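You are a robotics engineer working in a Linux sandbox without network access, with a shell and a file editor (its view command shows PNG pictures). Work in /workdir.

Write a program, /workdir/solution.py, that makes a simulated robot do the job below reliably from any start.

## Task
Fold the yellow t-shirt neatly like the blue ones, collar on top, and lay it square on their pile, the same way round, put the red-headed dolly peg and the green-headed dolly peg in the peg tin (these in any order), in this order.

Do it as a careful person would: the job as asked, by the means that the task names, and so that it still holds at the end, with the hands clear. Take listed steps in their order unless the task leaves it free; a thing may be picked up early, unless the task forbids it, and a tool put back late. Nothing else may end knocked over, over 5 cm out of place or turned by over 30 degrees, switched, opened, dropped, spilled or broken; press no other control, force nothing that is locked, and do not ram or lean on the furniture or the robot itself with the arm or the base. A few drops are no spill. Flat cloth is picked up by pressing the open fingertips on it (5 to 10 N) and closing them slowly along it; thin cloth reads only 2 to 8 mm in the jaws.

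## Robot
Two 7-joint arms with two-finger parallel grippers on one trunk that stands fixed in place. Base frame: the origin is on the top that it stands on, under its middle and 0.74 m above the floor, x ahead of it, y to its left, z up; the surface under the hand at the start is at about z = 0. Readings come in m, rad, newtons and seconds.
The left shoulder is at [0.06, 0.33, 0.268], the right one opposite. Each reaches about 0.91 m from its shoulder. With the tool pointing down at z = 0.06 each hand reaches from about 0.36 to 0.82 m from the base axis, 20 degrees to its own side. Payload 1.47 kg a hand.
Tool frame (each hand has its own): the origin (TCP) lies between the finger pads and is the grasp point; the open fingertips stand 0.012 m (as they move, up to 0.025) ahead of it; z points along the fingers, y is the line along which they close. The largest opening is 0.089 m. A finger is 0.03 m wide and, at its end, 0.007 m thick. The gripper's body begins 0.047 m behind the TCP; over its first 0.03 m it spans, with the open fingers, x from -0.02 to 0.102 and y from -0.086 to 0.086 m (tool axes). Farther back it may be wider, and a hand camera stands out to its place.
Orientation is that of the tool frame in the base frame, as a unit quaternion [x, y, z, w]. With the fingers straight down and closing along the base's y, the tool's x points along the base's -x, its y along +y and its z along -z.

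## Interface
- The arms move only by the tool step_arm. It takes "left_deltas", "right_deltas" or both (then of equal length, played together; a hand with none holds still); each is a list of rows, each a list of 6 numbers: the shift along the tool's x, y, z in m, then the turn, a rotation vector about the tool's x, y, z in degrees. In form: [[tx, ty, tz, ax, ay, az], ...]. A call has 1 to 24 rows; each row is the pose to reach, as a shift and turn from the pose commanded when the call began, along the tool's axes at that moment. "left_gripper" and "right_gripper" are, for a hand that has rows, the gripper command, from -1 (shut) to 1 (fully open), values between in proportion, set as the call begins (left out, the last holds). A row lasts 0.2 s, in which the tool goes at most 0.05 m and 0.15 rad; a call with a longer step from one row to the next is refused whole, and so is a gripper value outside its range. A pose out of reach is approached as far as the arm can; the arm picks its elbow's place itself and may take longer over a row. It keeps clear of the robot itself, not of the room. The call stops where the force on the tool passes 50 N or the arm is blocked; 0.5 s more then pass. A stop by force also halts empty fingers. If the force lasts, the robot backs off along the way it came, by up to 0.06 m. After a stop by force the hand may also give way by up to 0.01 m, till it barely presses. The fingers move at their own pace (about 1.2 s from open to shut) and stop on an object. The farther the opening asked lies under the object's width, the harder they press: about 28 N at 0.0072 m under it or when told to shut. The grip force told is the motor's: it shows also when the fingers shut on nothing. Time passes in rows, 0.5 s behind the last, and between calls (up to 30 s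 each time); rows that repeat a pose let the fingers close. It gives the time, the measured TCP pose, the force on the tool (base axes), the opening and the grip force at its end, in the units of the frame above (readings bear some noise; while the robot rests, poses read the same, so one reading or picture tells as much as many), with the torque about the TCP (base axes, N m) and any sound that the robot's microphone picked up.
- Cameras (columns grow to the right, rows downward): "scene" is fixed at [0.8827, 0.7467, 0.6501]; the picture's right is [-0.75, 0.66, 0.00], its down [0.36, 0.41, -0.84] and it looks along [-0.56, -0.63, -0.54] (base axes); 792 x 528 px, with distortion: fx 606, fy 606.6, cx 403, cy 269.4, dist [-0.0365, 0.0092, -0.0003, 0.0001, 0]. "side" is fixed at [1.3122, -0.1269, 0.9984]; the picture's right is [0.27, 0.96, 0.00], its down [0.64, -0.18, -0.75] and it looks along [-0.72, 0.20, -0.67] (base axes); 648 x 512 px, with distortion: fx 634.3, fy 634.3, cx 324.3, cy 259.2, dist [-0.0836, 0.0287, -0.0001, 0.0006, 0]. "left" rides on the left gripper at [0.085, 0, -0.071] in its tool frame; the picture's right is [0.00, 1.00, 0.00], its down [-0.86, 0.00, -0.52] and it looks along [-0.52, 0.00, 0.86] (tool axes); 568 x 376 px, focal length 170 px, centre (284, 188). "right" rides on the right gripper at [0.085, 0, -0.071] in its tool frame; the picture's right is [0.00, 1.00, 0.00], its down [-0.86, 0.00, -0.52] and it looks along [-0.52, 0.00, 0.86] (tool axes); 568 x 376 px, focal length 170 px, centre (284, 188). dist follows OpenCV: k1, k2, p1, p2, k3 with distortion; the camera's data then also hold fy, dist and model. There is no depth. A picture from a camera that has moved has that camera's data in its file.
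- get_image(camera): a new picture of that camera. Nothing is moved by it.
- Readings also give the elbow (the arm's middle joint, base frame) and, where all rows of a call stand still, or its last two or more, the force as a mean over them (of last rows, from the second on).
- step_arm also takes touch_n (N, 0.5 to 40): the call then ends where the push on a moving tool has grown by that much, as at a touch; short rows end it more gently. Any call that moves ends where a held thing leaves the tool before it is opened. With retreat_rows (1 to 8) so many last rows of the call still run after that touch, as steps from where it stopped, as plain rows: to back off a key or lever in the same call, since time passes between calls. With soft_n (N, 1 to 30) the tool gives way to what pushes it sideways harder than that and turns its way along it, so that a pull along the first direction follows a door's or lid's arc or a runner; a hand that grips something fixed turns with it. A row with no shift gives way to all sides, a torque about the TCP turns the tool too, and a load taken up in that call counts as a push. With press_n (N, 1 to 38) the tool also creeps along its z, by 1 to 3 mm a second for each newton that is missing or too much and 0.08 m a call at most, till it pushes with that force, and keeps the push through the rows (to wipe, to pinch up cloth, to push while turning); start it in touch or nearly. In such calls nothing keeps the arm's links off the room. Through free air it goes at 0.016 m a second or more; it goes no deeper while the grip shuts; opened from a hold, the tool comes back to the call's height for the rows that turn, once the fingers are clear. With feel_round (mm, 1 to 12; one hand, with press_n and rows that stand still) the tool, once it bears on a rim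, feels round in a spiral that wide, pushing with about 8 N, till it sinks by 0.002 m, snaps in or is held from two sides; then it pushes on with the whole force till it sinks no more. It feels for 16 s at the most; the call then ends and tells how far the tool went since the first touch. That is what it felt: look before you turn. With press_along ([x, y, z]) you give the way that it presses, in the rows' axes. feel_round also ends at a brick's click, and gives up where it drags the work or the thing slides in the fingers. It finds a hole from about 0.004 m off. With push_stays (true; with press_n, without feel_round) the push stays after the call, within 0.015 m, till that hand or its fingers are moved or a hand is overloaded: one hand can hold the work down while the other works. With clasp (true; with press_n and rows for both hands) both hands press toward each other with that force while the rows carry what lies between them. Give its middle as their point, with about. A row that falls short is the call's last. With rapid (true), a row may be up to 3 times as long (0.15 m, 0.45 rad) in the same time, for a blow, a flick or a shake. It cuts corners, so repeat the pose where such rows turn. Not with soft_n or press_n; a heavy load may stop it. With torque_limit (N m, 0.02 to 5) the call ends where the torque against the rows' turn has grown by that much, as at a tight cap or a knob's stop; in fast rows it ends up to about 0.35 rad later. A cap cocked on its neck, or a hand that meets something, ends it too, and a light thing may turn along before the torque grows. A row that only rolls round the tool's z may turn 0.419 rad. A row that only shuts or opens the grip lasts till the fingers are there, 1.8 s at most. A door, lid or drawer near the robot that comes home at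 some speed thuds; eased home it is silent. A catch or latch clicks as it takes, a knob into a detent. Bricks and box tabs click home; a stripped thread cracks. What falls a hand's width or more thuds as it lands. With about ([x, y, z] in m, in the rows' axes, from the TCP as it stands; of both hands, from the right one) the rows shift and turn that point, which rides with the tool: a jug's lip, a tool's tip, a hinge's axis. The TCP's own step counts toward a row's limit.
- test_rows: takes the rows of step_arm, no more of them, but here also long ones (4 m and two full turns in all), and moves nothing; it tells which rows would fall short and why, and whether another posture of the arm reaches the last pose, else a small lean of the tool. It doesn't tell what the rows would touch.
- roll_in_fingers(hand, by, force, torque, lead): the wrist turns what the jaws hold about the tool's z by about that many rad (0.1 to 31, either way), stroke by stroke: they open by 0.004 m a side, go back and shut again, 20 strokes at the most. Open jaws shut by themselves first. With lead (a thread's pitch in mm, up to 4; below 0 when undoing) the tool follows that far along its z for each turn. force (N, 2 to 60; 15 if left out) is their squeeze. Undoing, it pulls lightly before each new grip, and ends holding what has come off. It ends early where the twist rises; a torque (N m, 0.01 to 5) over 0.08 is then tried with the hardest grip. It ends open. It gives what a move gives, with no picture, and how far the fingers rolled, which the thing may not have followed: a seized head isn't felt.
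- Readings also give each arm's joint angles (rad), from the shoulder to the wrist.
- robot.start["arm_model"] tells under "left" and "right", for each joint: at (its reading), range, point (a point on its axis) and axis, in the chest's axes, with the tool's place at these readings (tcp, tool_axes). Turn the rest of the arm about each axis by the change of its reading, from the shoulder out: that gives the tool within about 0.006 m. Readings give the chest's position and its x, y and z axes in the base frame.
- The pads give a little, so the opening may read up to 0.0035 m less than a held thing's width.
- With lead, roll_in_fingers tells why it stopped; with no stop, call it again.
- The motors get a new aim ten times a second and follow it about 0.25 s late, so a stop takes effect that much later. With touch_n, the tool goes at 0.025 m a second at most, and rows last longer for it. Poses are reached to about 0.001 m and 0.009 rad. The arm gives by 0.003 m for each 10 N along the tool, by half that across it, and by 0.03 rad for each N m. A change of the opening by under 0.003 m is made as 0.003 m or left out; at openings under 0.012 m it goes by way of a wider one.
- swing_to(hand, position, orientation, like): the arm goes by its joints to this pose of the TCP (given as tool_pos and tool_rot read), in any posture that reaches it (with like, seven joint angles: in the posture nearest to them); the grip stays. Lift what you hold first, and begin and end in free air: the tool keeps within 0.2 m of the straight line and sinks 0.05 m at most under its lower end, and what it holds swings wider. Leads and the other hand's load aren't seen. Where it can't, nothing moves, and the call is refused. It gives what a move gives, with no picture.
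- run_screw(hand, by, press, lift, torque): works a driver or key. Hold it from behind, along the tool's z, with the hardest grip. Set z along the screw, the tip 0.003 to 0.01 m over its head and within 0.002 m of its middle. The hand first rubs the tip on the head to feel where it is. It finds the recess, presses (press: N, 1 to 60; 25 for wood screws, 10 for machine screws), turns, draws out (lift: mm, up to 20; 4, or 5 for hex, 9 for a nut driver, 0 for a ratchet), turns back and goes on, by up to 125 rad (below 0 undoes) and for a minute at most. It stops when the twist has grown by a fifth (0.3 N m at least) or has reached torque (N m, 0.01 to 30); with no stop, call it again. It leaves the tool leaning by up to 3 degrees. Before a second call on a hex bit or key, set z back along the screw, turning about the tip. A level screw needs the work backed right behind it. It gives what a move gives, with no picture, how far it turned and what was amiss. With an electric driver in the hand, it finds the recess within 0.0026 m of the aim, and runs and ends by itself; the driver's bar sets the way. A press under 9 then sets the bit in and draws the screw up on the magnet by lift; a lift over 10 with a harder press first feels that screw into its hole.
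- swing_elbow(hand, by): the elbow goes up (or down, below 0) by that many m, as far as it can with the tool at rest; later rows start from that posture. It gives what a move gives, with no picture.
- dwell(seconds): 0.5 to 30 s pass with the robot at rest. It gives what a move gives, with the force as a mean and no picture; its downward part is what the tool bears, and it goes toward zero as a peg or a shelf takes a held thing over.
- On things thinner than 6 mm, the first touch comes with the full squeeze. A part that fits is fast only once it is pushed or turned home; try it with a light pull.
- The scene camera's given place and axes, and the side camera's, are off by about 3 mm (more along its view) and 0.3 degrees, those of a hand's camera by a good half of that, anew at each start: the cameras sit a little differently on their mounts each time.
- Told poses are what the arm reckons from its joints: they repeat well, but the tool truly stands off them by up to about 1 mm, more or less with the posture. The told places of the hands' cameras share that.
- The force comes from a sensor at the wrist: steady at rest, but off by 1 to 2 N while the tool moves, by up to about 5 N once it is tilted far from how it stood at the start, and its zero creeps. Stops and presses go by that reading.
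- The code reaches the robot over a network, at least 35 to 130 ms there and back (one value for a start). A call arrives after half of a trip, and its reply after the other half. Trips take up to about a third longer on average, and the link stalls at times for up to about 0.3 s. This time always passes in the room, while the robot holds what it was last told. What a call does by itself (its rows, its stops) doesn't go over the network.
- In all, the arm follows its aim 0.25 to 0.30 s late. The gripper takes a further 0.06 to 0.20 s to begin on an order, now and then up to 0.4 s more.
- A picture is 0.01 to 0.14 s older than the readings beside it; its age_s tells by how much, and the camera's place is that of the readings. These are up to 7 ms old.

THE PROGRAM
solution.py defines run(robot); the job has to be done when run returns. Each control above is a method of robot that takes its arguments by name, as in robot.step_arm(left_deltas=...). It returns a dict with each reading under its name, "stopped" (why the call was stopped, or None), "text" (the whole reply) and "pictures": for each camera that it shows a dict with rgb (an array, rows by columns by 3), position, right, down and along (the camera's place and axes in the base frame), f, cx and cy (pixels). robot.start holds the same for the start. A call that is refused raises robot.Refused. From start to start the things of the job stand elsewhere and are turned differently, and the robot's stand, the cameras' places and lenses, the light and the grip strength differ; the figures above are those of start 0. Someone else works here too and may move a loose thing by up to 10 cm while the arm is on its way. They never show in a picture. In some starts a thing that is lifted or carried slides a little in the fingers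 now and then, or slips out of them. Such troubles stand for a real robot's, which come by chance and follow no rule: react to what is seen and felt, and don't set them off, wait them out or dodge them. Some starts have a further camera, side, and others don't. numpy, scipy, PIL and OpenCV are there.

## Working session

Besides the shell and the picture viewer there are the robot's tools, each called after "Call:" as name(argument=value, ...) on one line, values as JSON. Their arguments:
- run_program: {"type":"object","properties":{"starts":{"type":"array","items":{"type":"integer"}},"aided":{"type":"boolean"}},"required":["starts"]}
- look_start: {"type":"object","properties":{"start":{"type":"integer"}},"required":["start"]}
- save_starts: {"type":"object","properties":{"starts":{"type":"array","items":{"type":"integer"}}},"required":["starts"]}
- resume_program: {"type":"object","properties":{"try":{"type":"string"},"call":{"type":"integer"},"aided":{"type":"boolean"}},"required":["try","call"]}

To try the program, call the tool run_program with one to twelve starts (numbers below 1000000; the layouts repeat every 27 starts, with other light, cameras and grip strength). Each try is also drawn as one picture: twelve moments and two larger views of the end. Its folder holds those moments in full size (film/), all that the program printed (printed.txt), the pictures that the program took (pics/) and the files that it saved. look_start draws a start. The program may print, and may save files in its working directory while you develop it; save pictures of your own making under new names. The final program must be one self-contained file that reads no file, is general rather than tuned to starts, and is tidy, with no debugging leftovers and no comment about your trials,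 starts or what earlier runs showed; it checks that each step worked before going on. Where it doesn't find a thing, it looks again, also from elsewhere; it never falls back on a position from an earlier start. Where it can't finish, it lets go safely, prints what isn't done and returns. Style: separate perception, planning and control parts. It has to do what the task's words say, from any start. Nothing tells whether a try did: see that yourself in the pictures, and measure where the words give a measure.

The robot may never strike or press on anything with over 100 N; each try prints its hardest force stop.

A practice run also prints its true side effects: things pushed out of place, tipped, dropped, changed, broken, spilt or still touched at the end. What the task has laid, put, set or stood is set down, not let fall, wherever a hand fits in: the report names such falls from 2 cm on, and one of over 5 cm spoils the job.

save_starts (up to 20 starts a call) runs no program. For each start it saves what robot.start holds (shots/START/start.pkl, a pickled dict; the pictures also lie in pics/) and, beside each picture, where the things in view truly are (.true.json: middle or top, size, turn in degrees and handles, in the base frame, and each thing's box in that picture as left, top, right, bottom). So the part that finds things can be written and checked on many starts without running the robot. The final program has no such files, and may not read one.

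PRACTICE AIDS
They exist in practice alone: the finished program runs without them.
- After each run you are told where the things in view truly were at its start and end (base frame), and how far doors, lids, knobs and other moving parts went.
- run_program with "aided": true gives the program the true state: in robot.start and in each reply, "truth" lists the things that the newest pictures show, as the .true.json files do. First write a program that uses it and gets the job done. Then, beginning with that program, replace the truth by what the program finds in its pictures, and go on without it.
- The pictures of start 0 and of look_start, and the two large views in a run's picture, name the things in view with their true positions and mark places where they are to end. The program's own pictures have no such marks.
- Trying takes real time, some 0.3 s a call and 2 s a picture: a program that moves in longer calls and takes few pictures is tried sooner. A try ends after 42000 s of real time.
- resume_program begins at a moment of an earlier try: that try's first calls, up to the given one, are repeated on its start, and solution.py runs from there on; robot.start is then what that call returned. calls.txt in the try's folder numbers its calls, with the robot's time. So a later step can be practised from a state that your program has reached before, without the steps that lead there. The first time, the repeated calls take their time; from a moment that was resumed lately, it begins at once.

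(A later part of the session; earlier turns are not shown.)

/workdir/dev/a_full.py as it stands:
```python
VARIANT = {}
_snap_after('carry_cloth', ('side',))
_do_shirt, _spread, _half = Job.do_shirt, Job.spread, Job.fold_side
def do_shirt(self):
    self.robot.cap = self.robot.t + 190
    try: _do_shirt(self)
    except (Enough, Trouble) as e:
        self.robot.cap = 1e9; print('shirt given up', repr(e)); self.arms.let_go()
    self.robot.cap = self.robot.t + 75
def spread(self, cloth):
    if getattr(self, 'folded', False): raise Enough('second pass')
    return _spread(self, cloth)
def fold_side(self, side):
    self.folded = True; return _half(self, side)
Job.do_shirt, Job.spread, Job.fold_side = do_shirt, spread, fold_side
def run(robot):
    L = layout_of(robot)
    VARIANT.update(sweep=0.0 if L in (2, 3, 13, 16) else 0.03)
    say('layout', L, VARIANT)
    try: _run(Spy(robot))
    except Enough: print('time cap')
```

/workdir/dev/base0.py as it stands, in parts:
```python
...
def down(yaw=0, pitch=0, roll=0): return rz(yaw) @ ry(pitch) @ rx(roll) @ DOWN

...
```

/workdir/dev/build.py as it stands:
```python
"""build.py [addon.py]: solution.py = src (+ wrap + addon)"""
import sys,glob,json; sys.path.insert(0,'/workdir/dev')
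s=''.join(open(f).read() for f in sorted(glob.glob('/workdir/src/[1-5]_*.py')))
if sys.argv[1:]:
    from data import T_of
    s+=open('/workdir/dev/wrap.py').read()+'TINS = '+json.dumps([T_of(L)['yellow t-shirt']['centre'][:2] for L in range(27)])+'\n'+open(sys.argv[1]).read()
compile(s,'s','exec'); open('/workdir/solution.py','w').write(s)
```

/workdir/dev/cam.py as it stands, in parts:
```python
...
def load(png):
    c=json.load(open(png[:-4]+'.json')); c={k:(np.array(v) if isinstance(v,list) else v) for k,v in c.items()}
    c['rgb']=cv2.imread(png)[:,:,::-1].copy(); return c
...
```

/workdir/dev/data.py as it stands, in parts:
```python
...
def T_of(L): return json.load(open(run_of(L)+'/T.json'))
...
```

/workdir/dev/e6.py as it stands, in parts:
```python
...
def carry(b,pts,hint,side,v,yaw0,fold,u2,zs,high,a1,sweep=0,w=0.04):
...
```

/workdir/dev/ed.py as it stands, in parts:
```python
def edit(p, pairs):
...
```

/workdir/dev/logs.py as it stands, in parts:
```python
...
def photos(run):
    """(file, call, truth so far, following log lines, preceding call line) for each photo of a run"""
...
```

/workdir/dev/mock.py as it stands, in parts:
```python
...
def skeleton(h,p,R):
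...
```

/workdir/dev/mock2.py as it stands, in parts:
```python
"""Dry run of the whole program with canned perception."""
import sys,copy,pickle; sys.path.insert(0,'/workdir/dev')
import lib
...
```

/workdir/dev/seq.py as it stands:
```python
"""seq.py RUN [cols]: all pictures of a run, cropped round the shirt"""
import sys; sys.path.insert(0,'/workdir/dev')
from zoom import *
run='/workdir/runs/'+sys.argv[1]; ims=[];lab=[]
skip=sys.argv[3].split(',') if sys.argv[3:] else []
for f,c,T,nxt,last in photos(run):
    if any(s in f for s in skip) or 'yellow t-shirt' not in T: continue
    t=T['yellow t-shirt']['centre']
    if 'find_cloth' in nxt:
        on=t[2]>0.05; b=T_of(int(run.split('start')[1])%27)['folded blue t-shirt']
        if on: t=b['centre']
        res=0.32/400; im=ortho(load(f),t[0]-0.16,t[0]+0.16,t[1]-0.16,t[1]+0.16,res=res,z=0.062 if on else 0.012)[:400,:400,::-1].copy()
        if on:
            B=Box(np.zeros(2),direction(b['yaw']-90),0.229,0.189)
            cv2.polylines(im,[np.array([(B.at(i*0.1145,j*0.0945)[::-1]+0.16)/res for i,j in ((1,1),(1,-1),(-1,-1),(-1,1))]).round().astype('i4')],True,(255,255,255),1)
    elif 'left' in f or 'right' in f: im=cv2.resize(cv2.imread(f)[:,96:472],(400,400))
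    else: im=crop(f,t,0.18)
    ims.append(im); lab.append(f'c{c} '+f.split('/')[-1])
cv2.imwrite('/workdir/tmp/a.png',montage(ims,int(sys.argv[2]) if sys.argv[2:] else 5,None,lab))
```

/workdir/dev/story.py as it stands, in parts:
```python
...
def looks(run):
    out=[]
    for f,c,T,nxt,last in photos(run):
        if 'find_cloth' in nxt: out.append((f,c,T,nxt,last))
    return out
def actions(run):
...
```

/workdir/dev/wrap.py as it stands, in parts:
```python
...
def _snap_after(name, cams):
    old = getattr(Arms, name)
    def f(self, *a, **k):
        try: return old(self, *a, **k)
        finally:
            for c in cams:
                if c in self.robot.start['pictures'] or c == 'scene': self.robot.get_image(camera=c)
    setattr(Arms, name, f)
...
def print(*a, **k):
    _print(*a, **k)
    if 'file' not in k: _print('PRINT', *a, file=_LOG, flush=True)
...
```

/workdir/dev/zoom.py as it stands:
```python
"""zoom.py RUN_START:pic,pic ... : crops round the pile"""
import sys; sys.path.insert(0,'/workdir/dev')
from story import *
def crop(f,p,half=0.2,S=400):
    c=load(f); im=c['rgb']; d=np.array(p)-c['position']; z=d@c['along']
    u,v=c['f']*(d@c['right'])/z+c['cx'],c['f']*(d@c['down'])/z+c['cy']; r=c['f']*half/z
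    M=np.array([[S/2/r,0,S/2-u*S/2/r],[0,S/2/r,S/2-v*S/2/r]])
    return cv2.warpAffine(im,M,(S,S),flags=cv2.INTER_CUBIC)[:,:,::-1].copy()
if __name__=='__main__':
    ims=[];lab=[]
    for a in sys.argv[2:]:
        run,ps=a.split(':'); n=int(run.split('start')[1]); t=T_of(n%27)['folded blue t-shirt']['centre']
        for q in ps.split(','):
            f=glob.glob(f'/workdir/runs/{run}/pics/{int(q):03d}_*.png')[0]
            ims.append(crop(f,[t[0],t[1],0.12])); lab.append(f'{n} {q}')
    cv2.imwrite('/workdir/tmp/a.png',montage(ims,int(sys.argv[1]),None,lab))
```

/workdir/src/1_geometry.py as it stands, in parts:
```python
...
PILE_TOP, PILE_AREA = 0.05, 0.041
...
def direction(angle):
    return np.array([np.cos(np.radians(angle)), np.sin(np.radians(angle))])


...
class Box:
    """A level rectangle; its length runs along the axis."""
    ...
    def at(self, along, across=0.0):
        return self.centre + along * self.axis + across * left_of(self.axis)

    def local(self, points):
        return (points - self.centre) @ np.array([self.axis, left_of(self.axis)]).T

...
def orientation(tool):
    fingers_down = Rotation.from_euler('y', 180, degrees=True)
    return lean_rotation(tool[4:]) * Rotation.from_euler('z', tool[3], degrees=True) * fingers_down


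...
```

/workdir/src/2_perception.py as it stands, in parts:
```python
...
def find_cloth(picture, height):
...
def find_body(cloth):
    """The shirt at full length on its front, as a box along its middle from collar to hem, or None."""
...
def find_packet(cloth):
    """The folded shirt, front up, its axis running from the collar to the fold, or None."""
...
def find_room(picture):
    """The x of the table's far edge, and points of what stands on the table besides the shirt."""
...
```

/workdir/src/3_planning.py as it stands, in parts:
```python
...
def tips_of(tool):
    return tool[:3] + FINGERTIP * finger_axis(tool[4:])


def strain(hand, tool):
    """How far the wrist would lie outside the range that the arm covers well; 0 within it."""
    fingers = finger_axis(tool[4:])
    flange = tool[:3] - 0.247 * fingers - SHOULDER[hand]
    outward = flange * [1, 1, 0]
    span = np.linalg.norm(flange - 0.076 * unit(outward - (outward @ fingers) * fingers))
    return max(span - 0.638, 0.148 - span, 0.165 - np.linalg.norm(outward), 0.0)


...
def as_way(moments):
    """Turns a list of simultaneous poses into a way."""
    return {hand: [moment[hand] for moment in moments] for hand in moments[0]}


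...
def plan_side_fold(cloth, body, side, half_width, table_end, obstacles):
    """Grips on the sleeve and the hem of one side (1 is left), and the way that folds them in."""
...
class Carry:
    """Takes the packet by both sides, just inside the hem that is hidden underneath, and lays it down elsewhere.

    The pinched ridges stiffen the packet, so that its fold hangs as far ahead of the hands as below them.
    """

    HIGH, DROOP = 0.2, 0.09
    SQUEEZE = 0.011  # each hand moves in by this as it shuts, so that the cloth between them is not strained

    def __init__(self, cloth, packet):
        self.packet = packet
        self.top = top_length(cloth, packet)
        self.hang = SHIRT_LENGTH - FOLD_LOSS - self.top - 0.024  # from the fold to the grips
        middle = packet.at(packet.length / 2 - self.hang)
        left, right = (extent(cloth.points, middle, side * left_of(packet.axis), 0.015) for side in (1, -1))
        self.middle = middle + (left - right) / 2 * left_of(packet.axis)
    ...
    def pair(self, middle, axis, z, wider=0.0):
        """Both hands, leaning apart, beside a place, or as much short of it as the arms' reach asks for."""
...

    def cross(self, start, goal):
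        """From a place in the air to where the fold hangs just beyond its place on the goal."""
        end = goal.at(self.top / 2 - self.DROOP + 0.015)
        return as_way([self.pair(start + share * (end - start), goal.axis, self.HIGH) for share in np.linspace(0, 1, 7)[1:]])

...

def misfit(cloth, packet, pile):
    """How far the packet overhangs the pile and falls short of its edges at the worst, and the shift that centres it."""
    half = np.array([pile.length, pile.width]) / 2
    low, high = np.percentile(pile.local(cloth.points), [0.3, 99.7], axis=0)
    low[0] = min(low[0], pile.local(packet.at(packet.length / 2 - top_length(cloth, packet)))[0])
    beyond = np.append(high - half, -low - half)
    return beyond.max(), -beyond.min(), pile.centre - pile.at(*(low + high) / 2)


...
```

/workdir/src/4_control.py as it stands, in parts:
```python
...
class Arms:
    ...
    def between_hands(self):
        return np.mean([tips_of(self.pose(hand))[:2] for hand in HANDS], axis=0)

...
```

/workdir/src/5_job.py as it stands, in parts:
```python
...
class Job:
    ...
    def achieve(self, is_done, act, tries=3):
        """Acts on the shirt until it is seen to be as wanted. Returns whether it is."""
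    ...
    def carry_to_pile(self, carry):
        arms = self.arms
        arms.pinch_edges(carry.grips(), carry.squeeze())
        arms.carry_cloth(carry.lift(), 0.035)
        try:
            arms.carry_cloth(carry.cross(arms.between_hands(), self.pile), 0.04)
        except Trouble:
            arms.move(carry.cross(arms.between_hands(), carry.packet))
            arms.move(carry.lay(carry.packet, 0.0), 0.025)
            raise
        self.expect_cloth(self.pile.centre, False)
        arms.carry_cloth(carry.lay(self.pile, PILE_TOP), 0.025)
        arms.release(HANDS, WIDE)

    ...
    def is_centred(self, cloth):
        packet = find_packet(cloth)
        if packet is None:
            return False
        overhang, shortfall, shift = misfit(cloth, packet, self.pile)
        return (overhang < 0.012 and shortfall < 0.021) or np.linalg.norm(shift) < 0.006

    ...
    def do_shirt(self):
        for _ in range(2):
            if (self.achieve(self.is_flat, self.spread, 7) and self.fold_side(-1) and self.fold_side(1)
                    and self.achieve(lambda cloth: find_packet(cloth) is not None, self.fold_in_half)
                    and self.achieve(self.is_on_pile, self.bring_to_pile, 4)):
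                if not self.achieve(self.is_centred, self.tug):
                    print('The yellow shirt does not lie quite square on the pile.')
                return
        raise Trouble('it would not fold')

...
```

```bash
cd /workdir; cut -c1-290 runs/019_start54/log.txt | grep -v "truth [^y]"; python3 dev/seq.py 019_start54 5
```

```text
[6s t=130.5 c1] look_at_cloth/search/look_from l:[0.35 0.32 0.27] F[-0.3  0.   0.7] w88.7 q[-0.2 -0.7  0.1] r:[0.38  0.02  0.273] F[-0.2  0.4  0.1] w88.7 q[ 1.3 -0.2 -0.4] 
     truth yellow t-shirt {'centre': [0.428, 0.018, 0.014], 'corners': [[0.318, 0.093, 0.021], [0.331, -0.083, 0.009], [0.534, -0.065, 0.008], [0.513, 0.119, 0.031]], 'own_corners': [[0.35, -0.024, 0.011], [0.349, 0.027, 0.01], [0.413, 0.035, 0.009], [0.425, -0.033, 0.017]], 'neck': [0.318
   c2 photo right
       find_cloth  cloth area 0.041 hem (0.525 0.029 a6 L0.000 W0.188) body None packet (0.422 0.016 a8 L0.214 W0.192) cpu 0.10
[14s t=132.2 c3] look_from l:[0.35  0.3   0.269] F[-0.1  0.1  0. ] w88.7 q[-0.1 -0.7  0.2] r:[ 0.349 -0.201  0.27 ] F[-0.4  0.5 -0.3] w88.7 q[ 1.2 -0.7 -0.6] 
[34s t=134.4 c4] carry_to_pile/pinch_edges/press l:[0.358 0.09  0.034] F[0.2 0.3 0.4] w44.8 q[-0.1  0.1  0.7] r:[ 0.381 -0.073  0.034] F[-0.1  0.8  0.3] w44.8 q[ 1.5  0.3 -0.8] 
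[69s t=135.7 c5] carry_to_pile/pinch_edges/press/stay l:[0.358 0.09  0.029] F[-0.6  0.4  3.1] w44.8 q[-0.   0.1  0.7] r:[ 0.381 -0.072  0.029] F[-1.   0.2  3.7] w45.2 q[ 1.5  0.3 -0.8] 
[153s t=137.7 c6] carry_to_pile/pinch_edges l:[0.362 0.076 0.032] F[-1.3 -0.5  9.8] w6.8 q[-0.   0.1  0.7] r:[ 0.381 -0.059  0.032] F[-1.3  0.9  9.9] w5.9 q[ 1.5  0.3 -0.8] 
[232s t=139.8 c7] carry_to_pile/f/carry_cloth l:[0.429 0.09  0.225] F[ 0.5 -2.4  0.1] w5.9 q[-0.1 -0.2  0.6] r:[ 0.447 -0.051  0.224] F[-0.4  2.8 -0.1] w5.6 q[ 1.5 -0.  -0.9] 
     truth yellow t-shirt {'centre': [0.469, 0.025, 0.167], 'corners': [[0.383, 0.093, 0.213], [0.403, -0.071, 0.218], [0.527, -0.063, 0.112], [0.502, 0.122, 0.107]], 'own_corners': [[0.416, -0.016, 0.188], [0.414, 0.046, 0.186], [0.467, 0.045, 0.173], [0.49, -0.02, 0.185]], 'neck': [0.383
   c8 photo scene
[399s t=144.3 c9] carry_to_pile/f/carry_cloth l:[0.505 0.602 0.227] F[ 0.1 -1.8  0.3] w5.9 q[-0.6  0.2 -0. ] r:[0.503 0.444 0.211] F[-0.3  1.9  0.3] w5.2 q[ 1.2  1.3 -0.5] 
     truth yellow t-shirt {'centre': [0.543, 0.532, 0.172], 'corners': [[0.462, 0.454, 0.179], [0.585, 0.434, 0.12], [0.599, 0.62, 0.118], [0.459, 0.608, 0.215]], 'own_corners': [[0.493, 0.5, 0.174], [0.488, 0.561, 0.186], [0.543, 0.555, 0.177], [0.56, 0.484, 0.196]], 'neck': [0.461, 0.538
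   c10 photo scene
[495s t=146.8 c11] carry_to_pile/f/carry_cloth l:[0.449 0.6   0.088] F[-0.1 -0.7  2.5] w5.9 q[-0.6  0.3 -0. ] r:[0.447 0.445 0.08 ] F[0.5 1.8 2. ] w5.2 q[ 1.3  1.4 -0.5] 
     truth yellow t-shirt {'centre': [0.503, 0.531, 0.067], 'corners': [[0.404, 0.605, 0.075], [0.401, 0.451, 0.057], [0.579, 0.429, 0.06], [0.587, 0.625, 0.064]], 'own_corners': [[0.439, 0.504, 0.056], [0.438, 0.558, 0.059], [0.5, 0.554, 0.061], [0.505, 0.482, 0.086]], 'neck': [0.4, 0.533
   c12 photo scene
[597s t=150.1 c13] carry_to_pile/release l:[0.449 0.6   0.176] F[ 0.2 -0.2  0.1] w45.2 q[-0.6  0.1 -0. ] r:[0.448 0.445 0.168] F[-0.2  0.5  0.2] w45.2 q[ 1.4  1.2 -0.6] 
[608s t=153.2 c14] look_at_cloth/search/look_from l:[0.456 0.532 0.273] F[0.1 0.  0.2] w88.7 q[-0.6 -0.3  0. ] r:[ 0.349 -0.2    0.27 ] F[ 0.   0.4 -0.3] w88.4 q[ 1.4 -0.8 -0.7] 
     truth yellow t-shirt {'centre': [0.503, 0.53, 0.068], 'corners': [[0.398, 0.446, 0.047], [0.58, 0.428, 0.057], [0.594, 0.617, 0.063], [0.404, 0.612, 0.069]], 'own_corners': [[0.435, 0.503, 0.058], [0.438, 0.556, 0.06], [0.499, 0.553, 0.061], [0.505, 0.482, 0.088]], 'neck': [0.397, 0.5
   c15 photo left
       find_cloth  cloth area 0.035 hem (0.581 0.531 a-4 L0.000 W0.188) body None packet (0.496 0.529 a1 L0.181 W0.200) cpu 0.06
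misfit (np.float64(0.029139939784379107), np.float64(0.037680861123451675), array([ 0.0341924 , -0.01404658]))
[661s t=156.9 c16] tug/f/pinch/press l:[0.571 0.531 0.086] F[-0.6  0.1  0.5] w45.2 q[-0.4  0.4  0.1] r:[ 0.349 -0.2    0.271] F[ 0.1  0.4 -0.2] w88.4 q[ 1.4 -0.8 -0.7] 
[701s t=158.1 c17] tug/f/pinch/press/stay l:[0.571 0.531 0.079] F[-0.6 -0.2  3.4] w45.5 q[-0.4  0.4  0.1] r:[ 0.349 -0.2    0.271] F[ 0.1  0.5 -0.2] w88.4 q[ 1.4 -0.8 -0.7] 
[742s t=159.3 c18] tug/f/pinch/press/stay l:[0.572 0.531 0.078] F[-2.2 -0.7  7.3] w46.1 q[-0.4  0.4  0.1] r:[ 0.349 -0.2    0.271] F[ 0.   0.4 -0.2] w88.4 q[ 1.4 -0.8 -0.7] 
[817s t=161.3 c19] tug/f/pinch/stay l:[0.572 0.531 0.079] F[-1.6 -0.4  7.2] w6.5 q[-0.4  0.4  0.1] r:[ 0.349 -0.2    0.271] F[ 0.1  0.5 -0.1] w88.4 q[ 1.4 -0.8 -0.7] 
     truth yellow t-shirt {'centre': [0.512, 0.53, 0.066], 'corners': [[0.413, 0.445, 0.072], [0.587, 0.436, 0.053], [0.602, 0.612, 0.069], [0.409, 0.601, 0.076]], 'own_corners': [[0.442, 0.504, 0.06], [0.442, 0.554, 0.061], [0.503, 0.553, 0.059], [0.52, 0.487, 0.084]], 'neck': [0.403, 0.5
   c20 photo scene
[891s t=163.2 c21] tug/f/carry_cloth l:[0.599 0.516 0.088] F[-0.3  0.5  0.7] w5.9 q[-0.4  0.5  0.1] r:[ 0.349 -0.2    0.271] F[ 0.3  0.5 -0.1] w88.4 q[ 1.4 -0.8 -0.7] 
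     truth yellow t-shirt {'centre': [0.535, 0.523, 0.067], 'corners': [[0.429, 0.448, 0.071], [0.603, 0.424, 0.05], [0.635, 0.594, 0.074], [0.459, 0.616, 0.052]], 'own_corners': [[0.461, 0.503, 0.06], [0.462, 0.552, 0.061], [0.522, 0.548, 0.06], [0.539, 0.48, 0.084]], 'neck': [0.426, 0.53
   c22 photo scene
[968s t=165.8 c23] tug/release l:[0.598 0.516 0.177] F[-0.1 -0.1 -0.1] w44.8 q[-0.4  0.4  0.1] r:[ 0.349 -0.2    0.271] F[ 0.1  0.6 -0.2] w88.4 q[ 1.4 -0.8 -0.7] 
[980s t=167.5 c24] look_at_cloth/search/look_from l:[0.455 0.53  0.274] F[ 0.2  0.2 -0.1] w88.7 q[-0.5 -0.4 -0. ] r:[ 0.349 -0.2    0.271] F[ 0.2  0.6 -0.1] w88.4 q[ 1.4 -0.8 -0.7] 
     truth yellow t-shirt {'centre': [0.533, 0.524, 0.067], 'corners': [[0.428, 0.441, 0.061], [0.602, 0.424, 0.051], [0.634, 0.6, 0.067], [0.436, 0.605, 0.079]], 'own_corners': [[0.461, 0.503, 0.06], [0.461, 0.552, 0.061], [0.522, 0.548, 0.06], [0.535, 0.48, 0.086]], 'neck': [0.426, 0.532
   c25 photo left
       find_cloth  cloth area 0.034 hem (0.613 0.519 a-11 L0.000 W0.171) body None packet (0.522 0.523 a-5 L0.192 W0.185) cpu 0.09
misfit (np.float64(0.010705436098699797), np.float64(0.012293687147665919), array([-0.00678627, -0.00809302]))
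True
```

View /workdir/tmp/a.png

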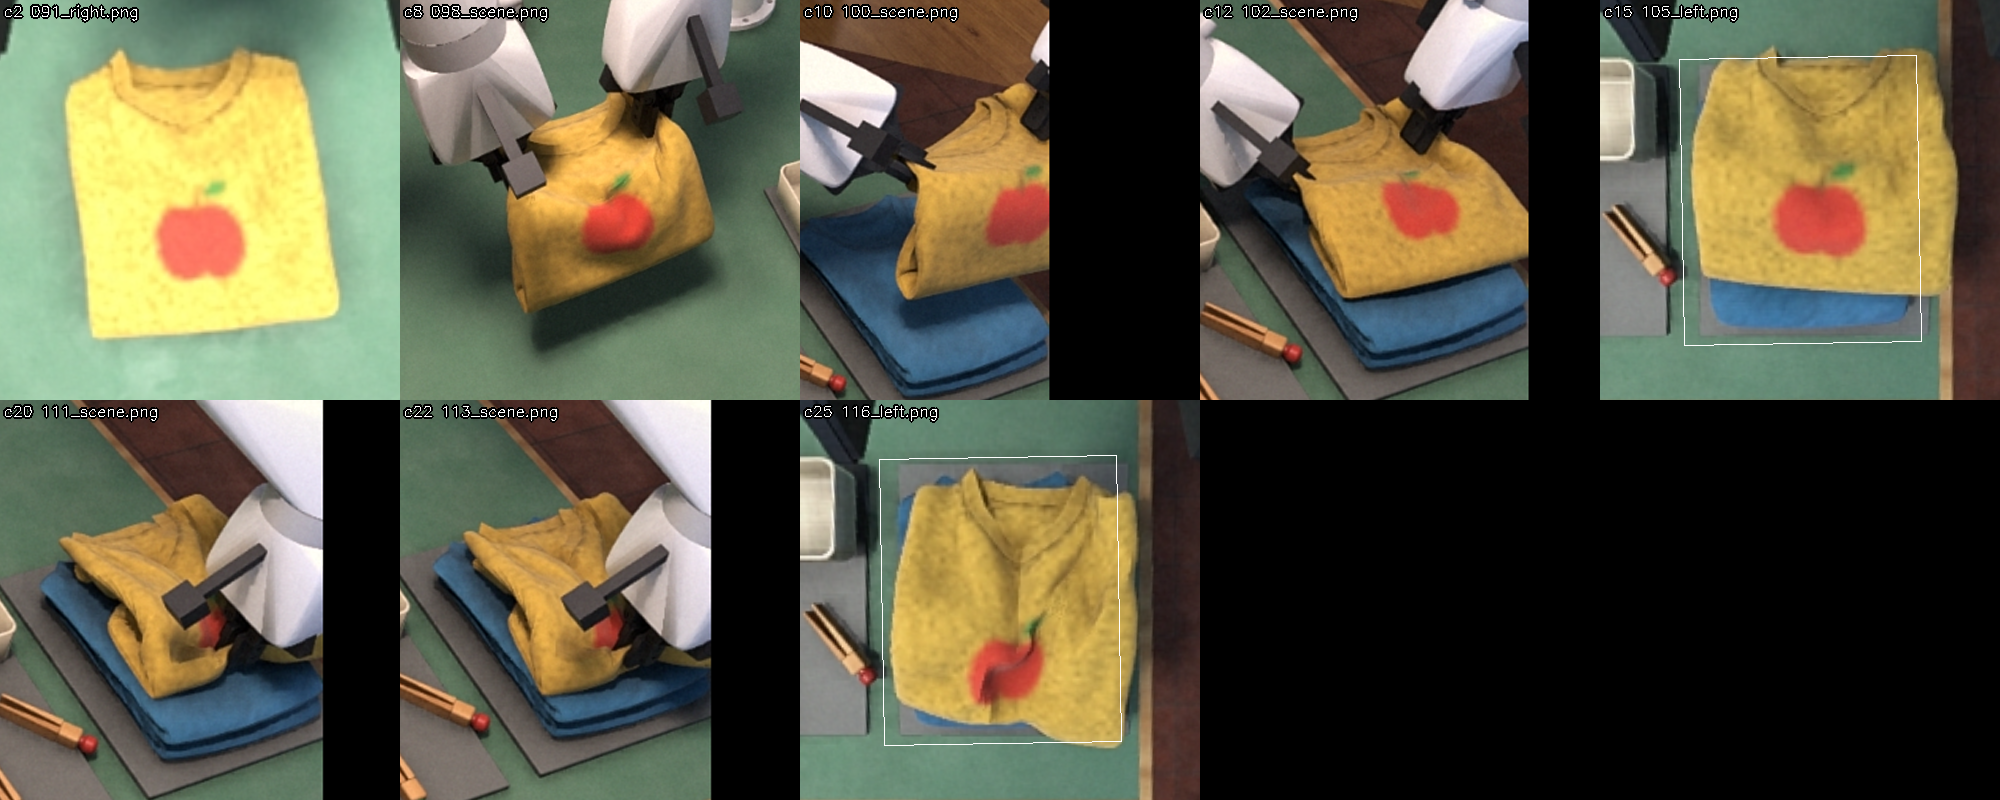

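```bash
cd /workdir
python3 - <<'E'
import sys; sys.path.insert(0,'/workdir/dev')
from ed import edit
edit('src/3_planning.py',[
("span - 0.638","span - 0.642"),
("""    HIGH, DROOP = 0.2, 0.09
""","""    HIGH, DROOP, LEAD = 0.2, 0.09, 0.058
"""),
("so that its fold hangs as far ahead of the hands as below them.","so that its fold hangs DROOP below the hands and well over LEAD ahead."),
(("    def cross(self, start","def misfit("),'''    def goal_on(self, pile):
        """The middle of the pile, or as near to it as the fold can be set down."""
        goal = Box(pile.at(0, -0.003), pile.axis, 0, 0)
        wanted = goal.at(self.top / 2 - self.LEAD)
        reached = tips_of(self.pair(wanted, goal.axis, PILE_TOP + self.DROOP)['right'])[:2]
        return Box(goal.at(min(0.0, (reached - wanted) @ goal.axis + 0.012)), goal.axis, 0, 0)

    def cross(self, start, goal):
        """From a place in the air to where the fold hangs just beyond its place on the goal."""
        end = goal.at(self.top / 2 - self.LEAD)
        return as_way([self.pair(start + share * (end - start), goal.axis, self.HIGH) for share in np.linspace(0, 1, 7)[1:]])

    def lay(self, goal, surface):
        """Sets the fold down and draws the packet out flat, until it lies centred on the goal."""
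        profile = ((self.LEAD, self.DROOP), (self.hang - 0.035, 0.052), (self.hang - 0.008, 0.025), (self.hang - 0.003, 0.012))
        return as_way([self.pair(goal.at(self.top / 2 - back), goal.axis, surface + rise) for back, rise in profile])


'''),
])
edit('src/5_job.py',[
("        arms = self.arms\n        arms.pinch_edges","        arms, goal = self.arms, carry.goal_on(self.pile)\n        arms.pinch_edges"),
("carry.cross(arms.between_hands(), self.pile)","carry.cross(arms.between_hands(), goal)"),
("carry.lay(self.pile, PILE_TOP)","carry.lay(goal, PILE_TOP)"),
("(overhang < 0.012 and shortfall < 0.021) or np.linalg.norm(shift) < 0.006","(overhang < 0.02 and shortfall < 0.028) or np.linalg.norm(shift) < 0.012"),
("self.achieve(self.is_centred, self.tug)","self.achieve(self.is_centred, self.tug, 2)"),
])
edit('dev/a_full.py',[("    VARIANT.update(sweep=0.0 if L in (2, 3, 13, 16) else 0.03)\n",""),("_snap_after('carry_cloth', ('side',))","_snap_after('carry_cloth', ('scene',))")])
E
python3 - <<'E'
import sys; sys.path.insert(0,'/workdir/dev')
from lib import *
k=find_cloth(load('/workdir/runs/017_start54/pics/084_right.png'),0.01); c=Carry(k,find_packet(k))
for L in (0,16,7,11,20,1):
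    b=T_of(L)['folded blue t-shirt']; pile=Box(np.array(b['centre'][:2])+[0,0.003],direction(b['yaw']-90),0.229,0.189)
    g=c.goal_on(pile); print(L,pile.local(g.centre).round(3),[ (tips_of(t).round(3).tolist(),t[4:].round().tolist()) for t in c.lay(g,PILE_TOP)['right']])
# tangential sleeve grips on the recorded flat shirts
sys.path.insert(0,'/workdir/dev'); from story import *
from mock import skeleton
for n in (56,70,72,78):
    run=f'/workdir/runs/017_start{n}'; A=actions(run); Lk=looks(run); P=photos(run)
    end,obs=find_room(load([p for p in P if p[0].endswith('right.png')][0][0]))
    c0=[c for a,c,_ in A if a=='fold'][0]; cl=find_cloth(load([x for x in Lk if x[1]<c0][-1][0]),0.005); b=find_body(cl)
    for side in (-1,1):
        g,w=plan_side_fold(cl,b,side,0.088,end,obs)
        clear=min(min(np.linalg.norm(p-q)-r-t for p,r in skeleton('left',a[:3],orientation(a).as_matrix())[0] for q,t in skeleton('right',d[:3],orientation(d).as_matrix())[0]) for a,d in zip([g['left']]+w['left'],[g['right']]+w['right']))
        print(n,side,{h:(b.local(tips_of(t)[:2]).round(3).tolist(),t[3:].round().tolist(),round(max(strain(h,x) for x in [t]+w[h]),3), b.local(tips_of(w[h][-1])[:2])[1].round(3)) for h,t in g.items()},round(clear,3))
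E
python3 dev/mock2.py q 2>&1 | grep -v "^Done\|hem \|^L " | cut -c1-170
```

```text
0 [-0.015 -0.003] [([0.548, 0.443, 0.14], [34.0, 54.0]), ([0.494, 0.442, 0.102], [22.0, 39.0]), ([0.467, 0.442, 0.075], [19.0, 35.0]), ([0.462, 0.442, 0.062], [18.0, 36.0])]
16 [-0.009 -0.003] [([0.464, 0.491, 0.14], [29.0, 59.0]), ([0.41, 0.488, 0.102], [18.0, 42.0]), ([0.383, 0.486, 0.075], [15.0, 39.0]), ([0.378, 0.485, 0.062], [15.0, 39.0])]
7 [-0.    -0.003] [([0.627, 0.342, 0.14], [27.0, 32.0]), ([0.561, 0.337, 0.102], [17.0, 23.0]), ([0.534, 0.335, 0.075], [14.0, 20.0]), ([0.529, 0.335, 0.062], [13.0, 19.0])]
11 [-0.    -0.003] [([0.419, 0.491, 0.14], [20.0, 45.0]), ([0.352, 0.493, 0.102], [14.0, 38.0]), ([0.325, 0.494, 0.075], [12.0, 36.0]), ([0.32, 0.494, 0.062], [11.0, 36.0])]
20 [ 0.    -0.003] [([0.556, 0.396, 0.14], [24.0, 35.0]), ([0.49, 0.389, 0.102], [15.0, 25.0]), ([0.463, 0.386, 0.075], [12.0, 21.0]), ([0.458, 0.386, 0.062], [12.0, 21.0])]
1 [-0.    -0.003] [([0.575, 0.344, 0.14], [20.0, 26.0]), ([0.509, 0.343, 0.102], [12.0, 18.0]), ([0.482, 0.342, 0.075], [9.0, 16.0]), ([0.477, 0.342, 0.062], [8.0, 15.0])]
56 -1 {'right': ([-0.112, -0.198], [179.0, -11.0, 0.0], 0.0, np.float64(-0.009)), 'left': ([0.174, -0.143], [179.0, -0.0, 0.0], 0.0, np.float64(-0.064))} 0.035
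56 1 {'left': ([-0.112, 0.193], [89.0, 0.0, 8.0], 0.0, np.float64(0.022)), 'right': ([0.174, 0.143], [179.0, -0.0, 0.0], 0.0, np.float64(0.064))} 0.061
70 -1 {'right': ([-0.115, -0.199], [-90.0, 0.0, -8.0], 0.0, np.float64(-0.016)), 'left': ([0.177, -0.144], [180.0, -0.0, -0.0], 0.0, np.float64(-0.063))} 0.056
70 1 {'left': ([-0.115, 0.202], [180.0, -14.0, -0.0], 0.0, np.float64(0.005)), 'right': ([0.177, 0.138], [180.0, -0.0, -0.0], 0.0, np.float64(0.069))} 0.03
72 -1 {'right': ([-0.114, -0.162], [-89.0, 0.0, -13.0], 0.0, np.float64(-0.053)), 'left': ([0.176, -0.137], [181.0, -0.0, -0.0], 0.0, np.float64(-0.07))} 0.077
72 1 {'left': ([-0.114, 0.218], [91.0, -0.0, 8.0], 0.0, np.float64(-0.003)), 'right': ([0.176, 0.143], [181.0, -0.0, -0.0], 0.0, np.float64(0.064))} 0.037
78 -1 {'right': ([-0.113, -0.179], [-89.0, 0.0, -10.0], 0.0, np.float64(-0.036)), 'left': ([0.175, -0.146], [181.0, -0.0, -0.0], 0.0, np.float64(-0.061))} 0.076
78 1 {'left': ([-0.113, 0.185], [181.0, -4.0, -0.0], 0.0, np.float64(0.022)), 'right': ([0.175, 0.14], [181.0, -0.0, -0.0], 0.0, np.float64(0.067))} 0.062
  moved aside red [0.348 0.25 ]
  drag
  drag
  drag
  drag
  moved aside red [0.348 0.242]
  drag
```

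```bash
cd /workdir && wc -l src/*.py && python3 dev/build.py dev/a_full.py && cat dev/a_full.py
```

```text
  100 src/1_geometry.py
  309 src/2_perception.py
  325 src/3_planning.py
  162 src/4_control.py
  363 src/5_job.py
 1259 total
VARIANT = {}
_snap_after('carry_cloth', ('scene',))
_do_shirt, _spread, _half = Job.do_shirt, Job.spread, Job.fold_side
def do_shirt(self):
    self.robot.cap = self.robot.t + 190
    try: _do_shirt(self)
    except (Enough, Trouble) as e:
        self.robot.cap = 1e9; print('shirt given up', repr(e)); self.arms.let_go()
    self.robot.cap = self.robot.t + 75
def spread(self, cloth):
    if getattr(self, 'folded', False): raise Enough('second pass')
    return _spread(self, cloth)
def fold_side(self, side):
    self.folded = True; return _half(self, side)
Job.do_shirt, Job.spread, Job.fold_side = do_shirt, spread, fold_side
def run(robot):
    L = layout_of(robot)
    say('layout', L, VARIANT)
    try: _run(Spy(robot))
    except Enough: print('time cap')
```

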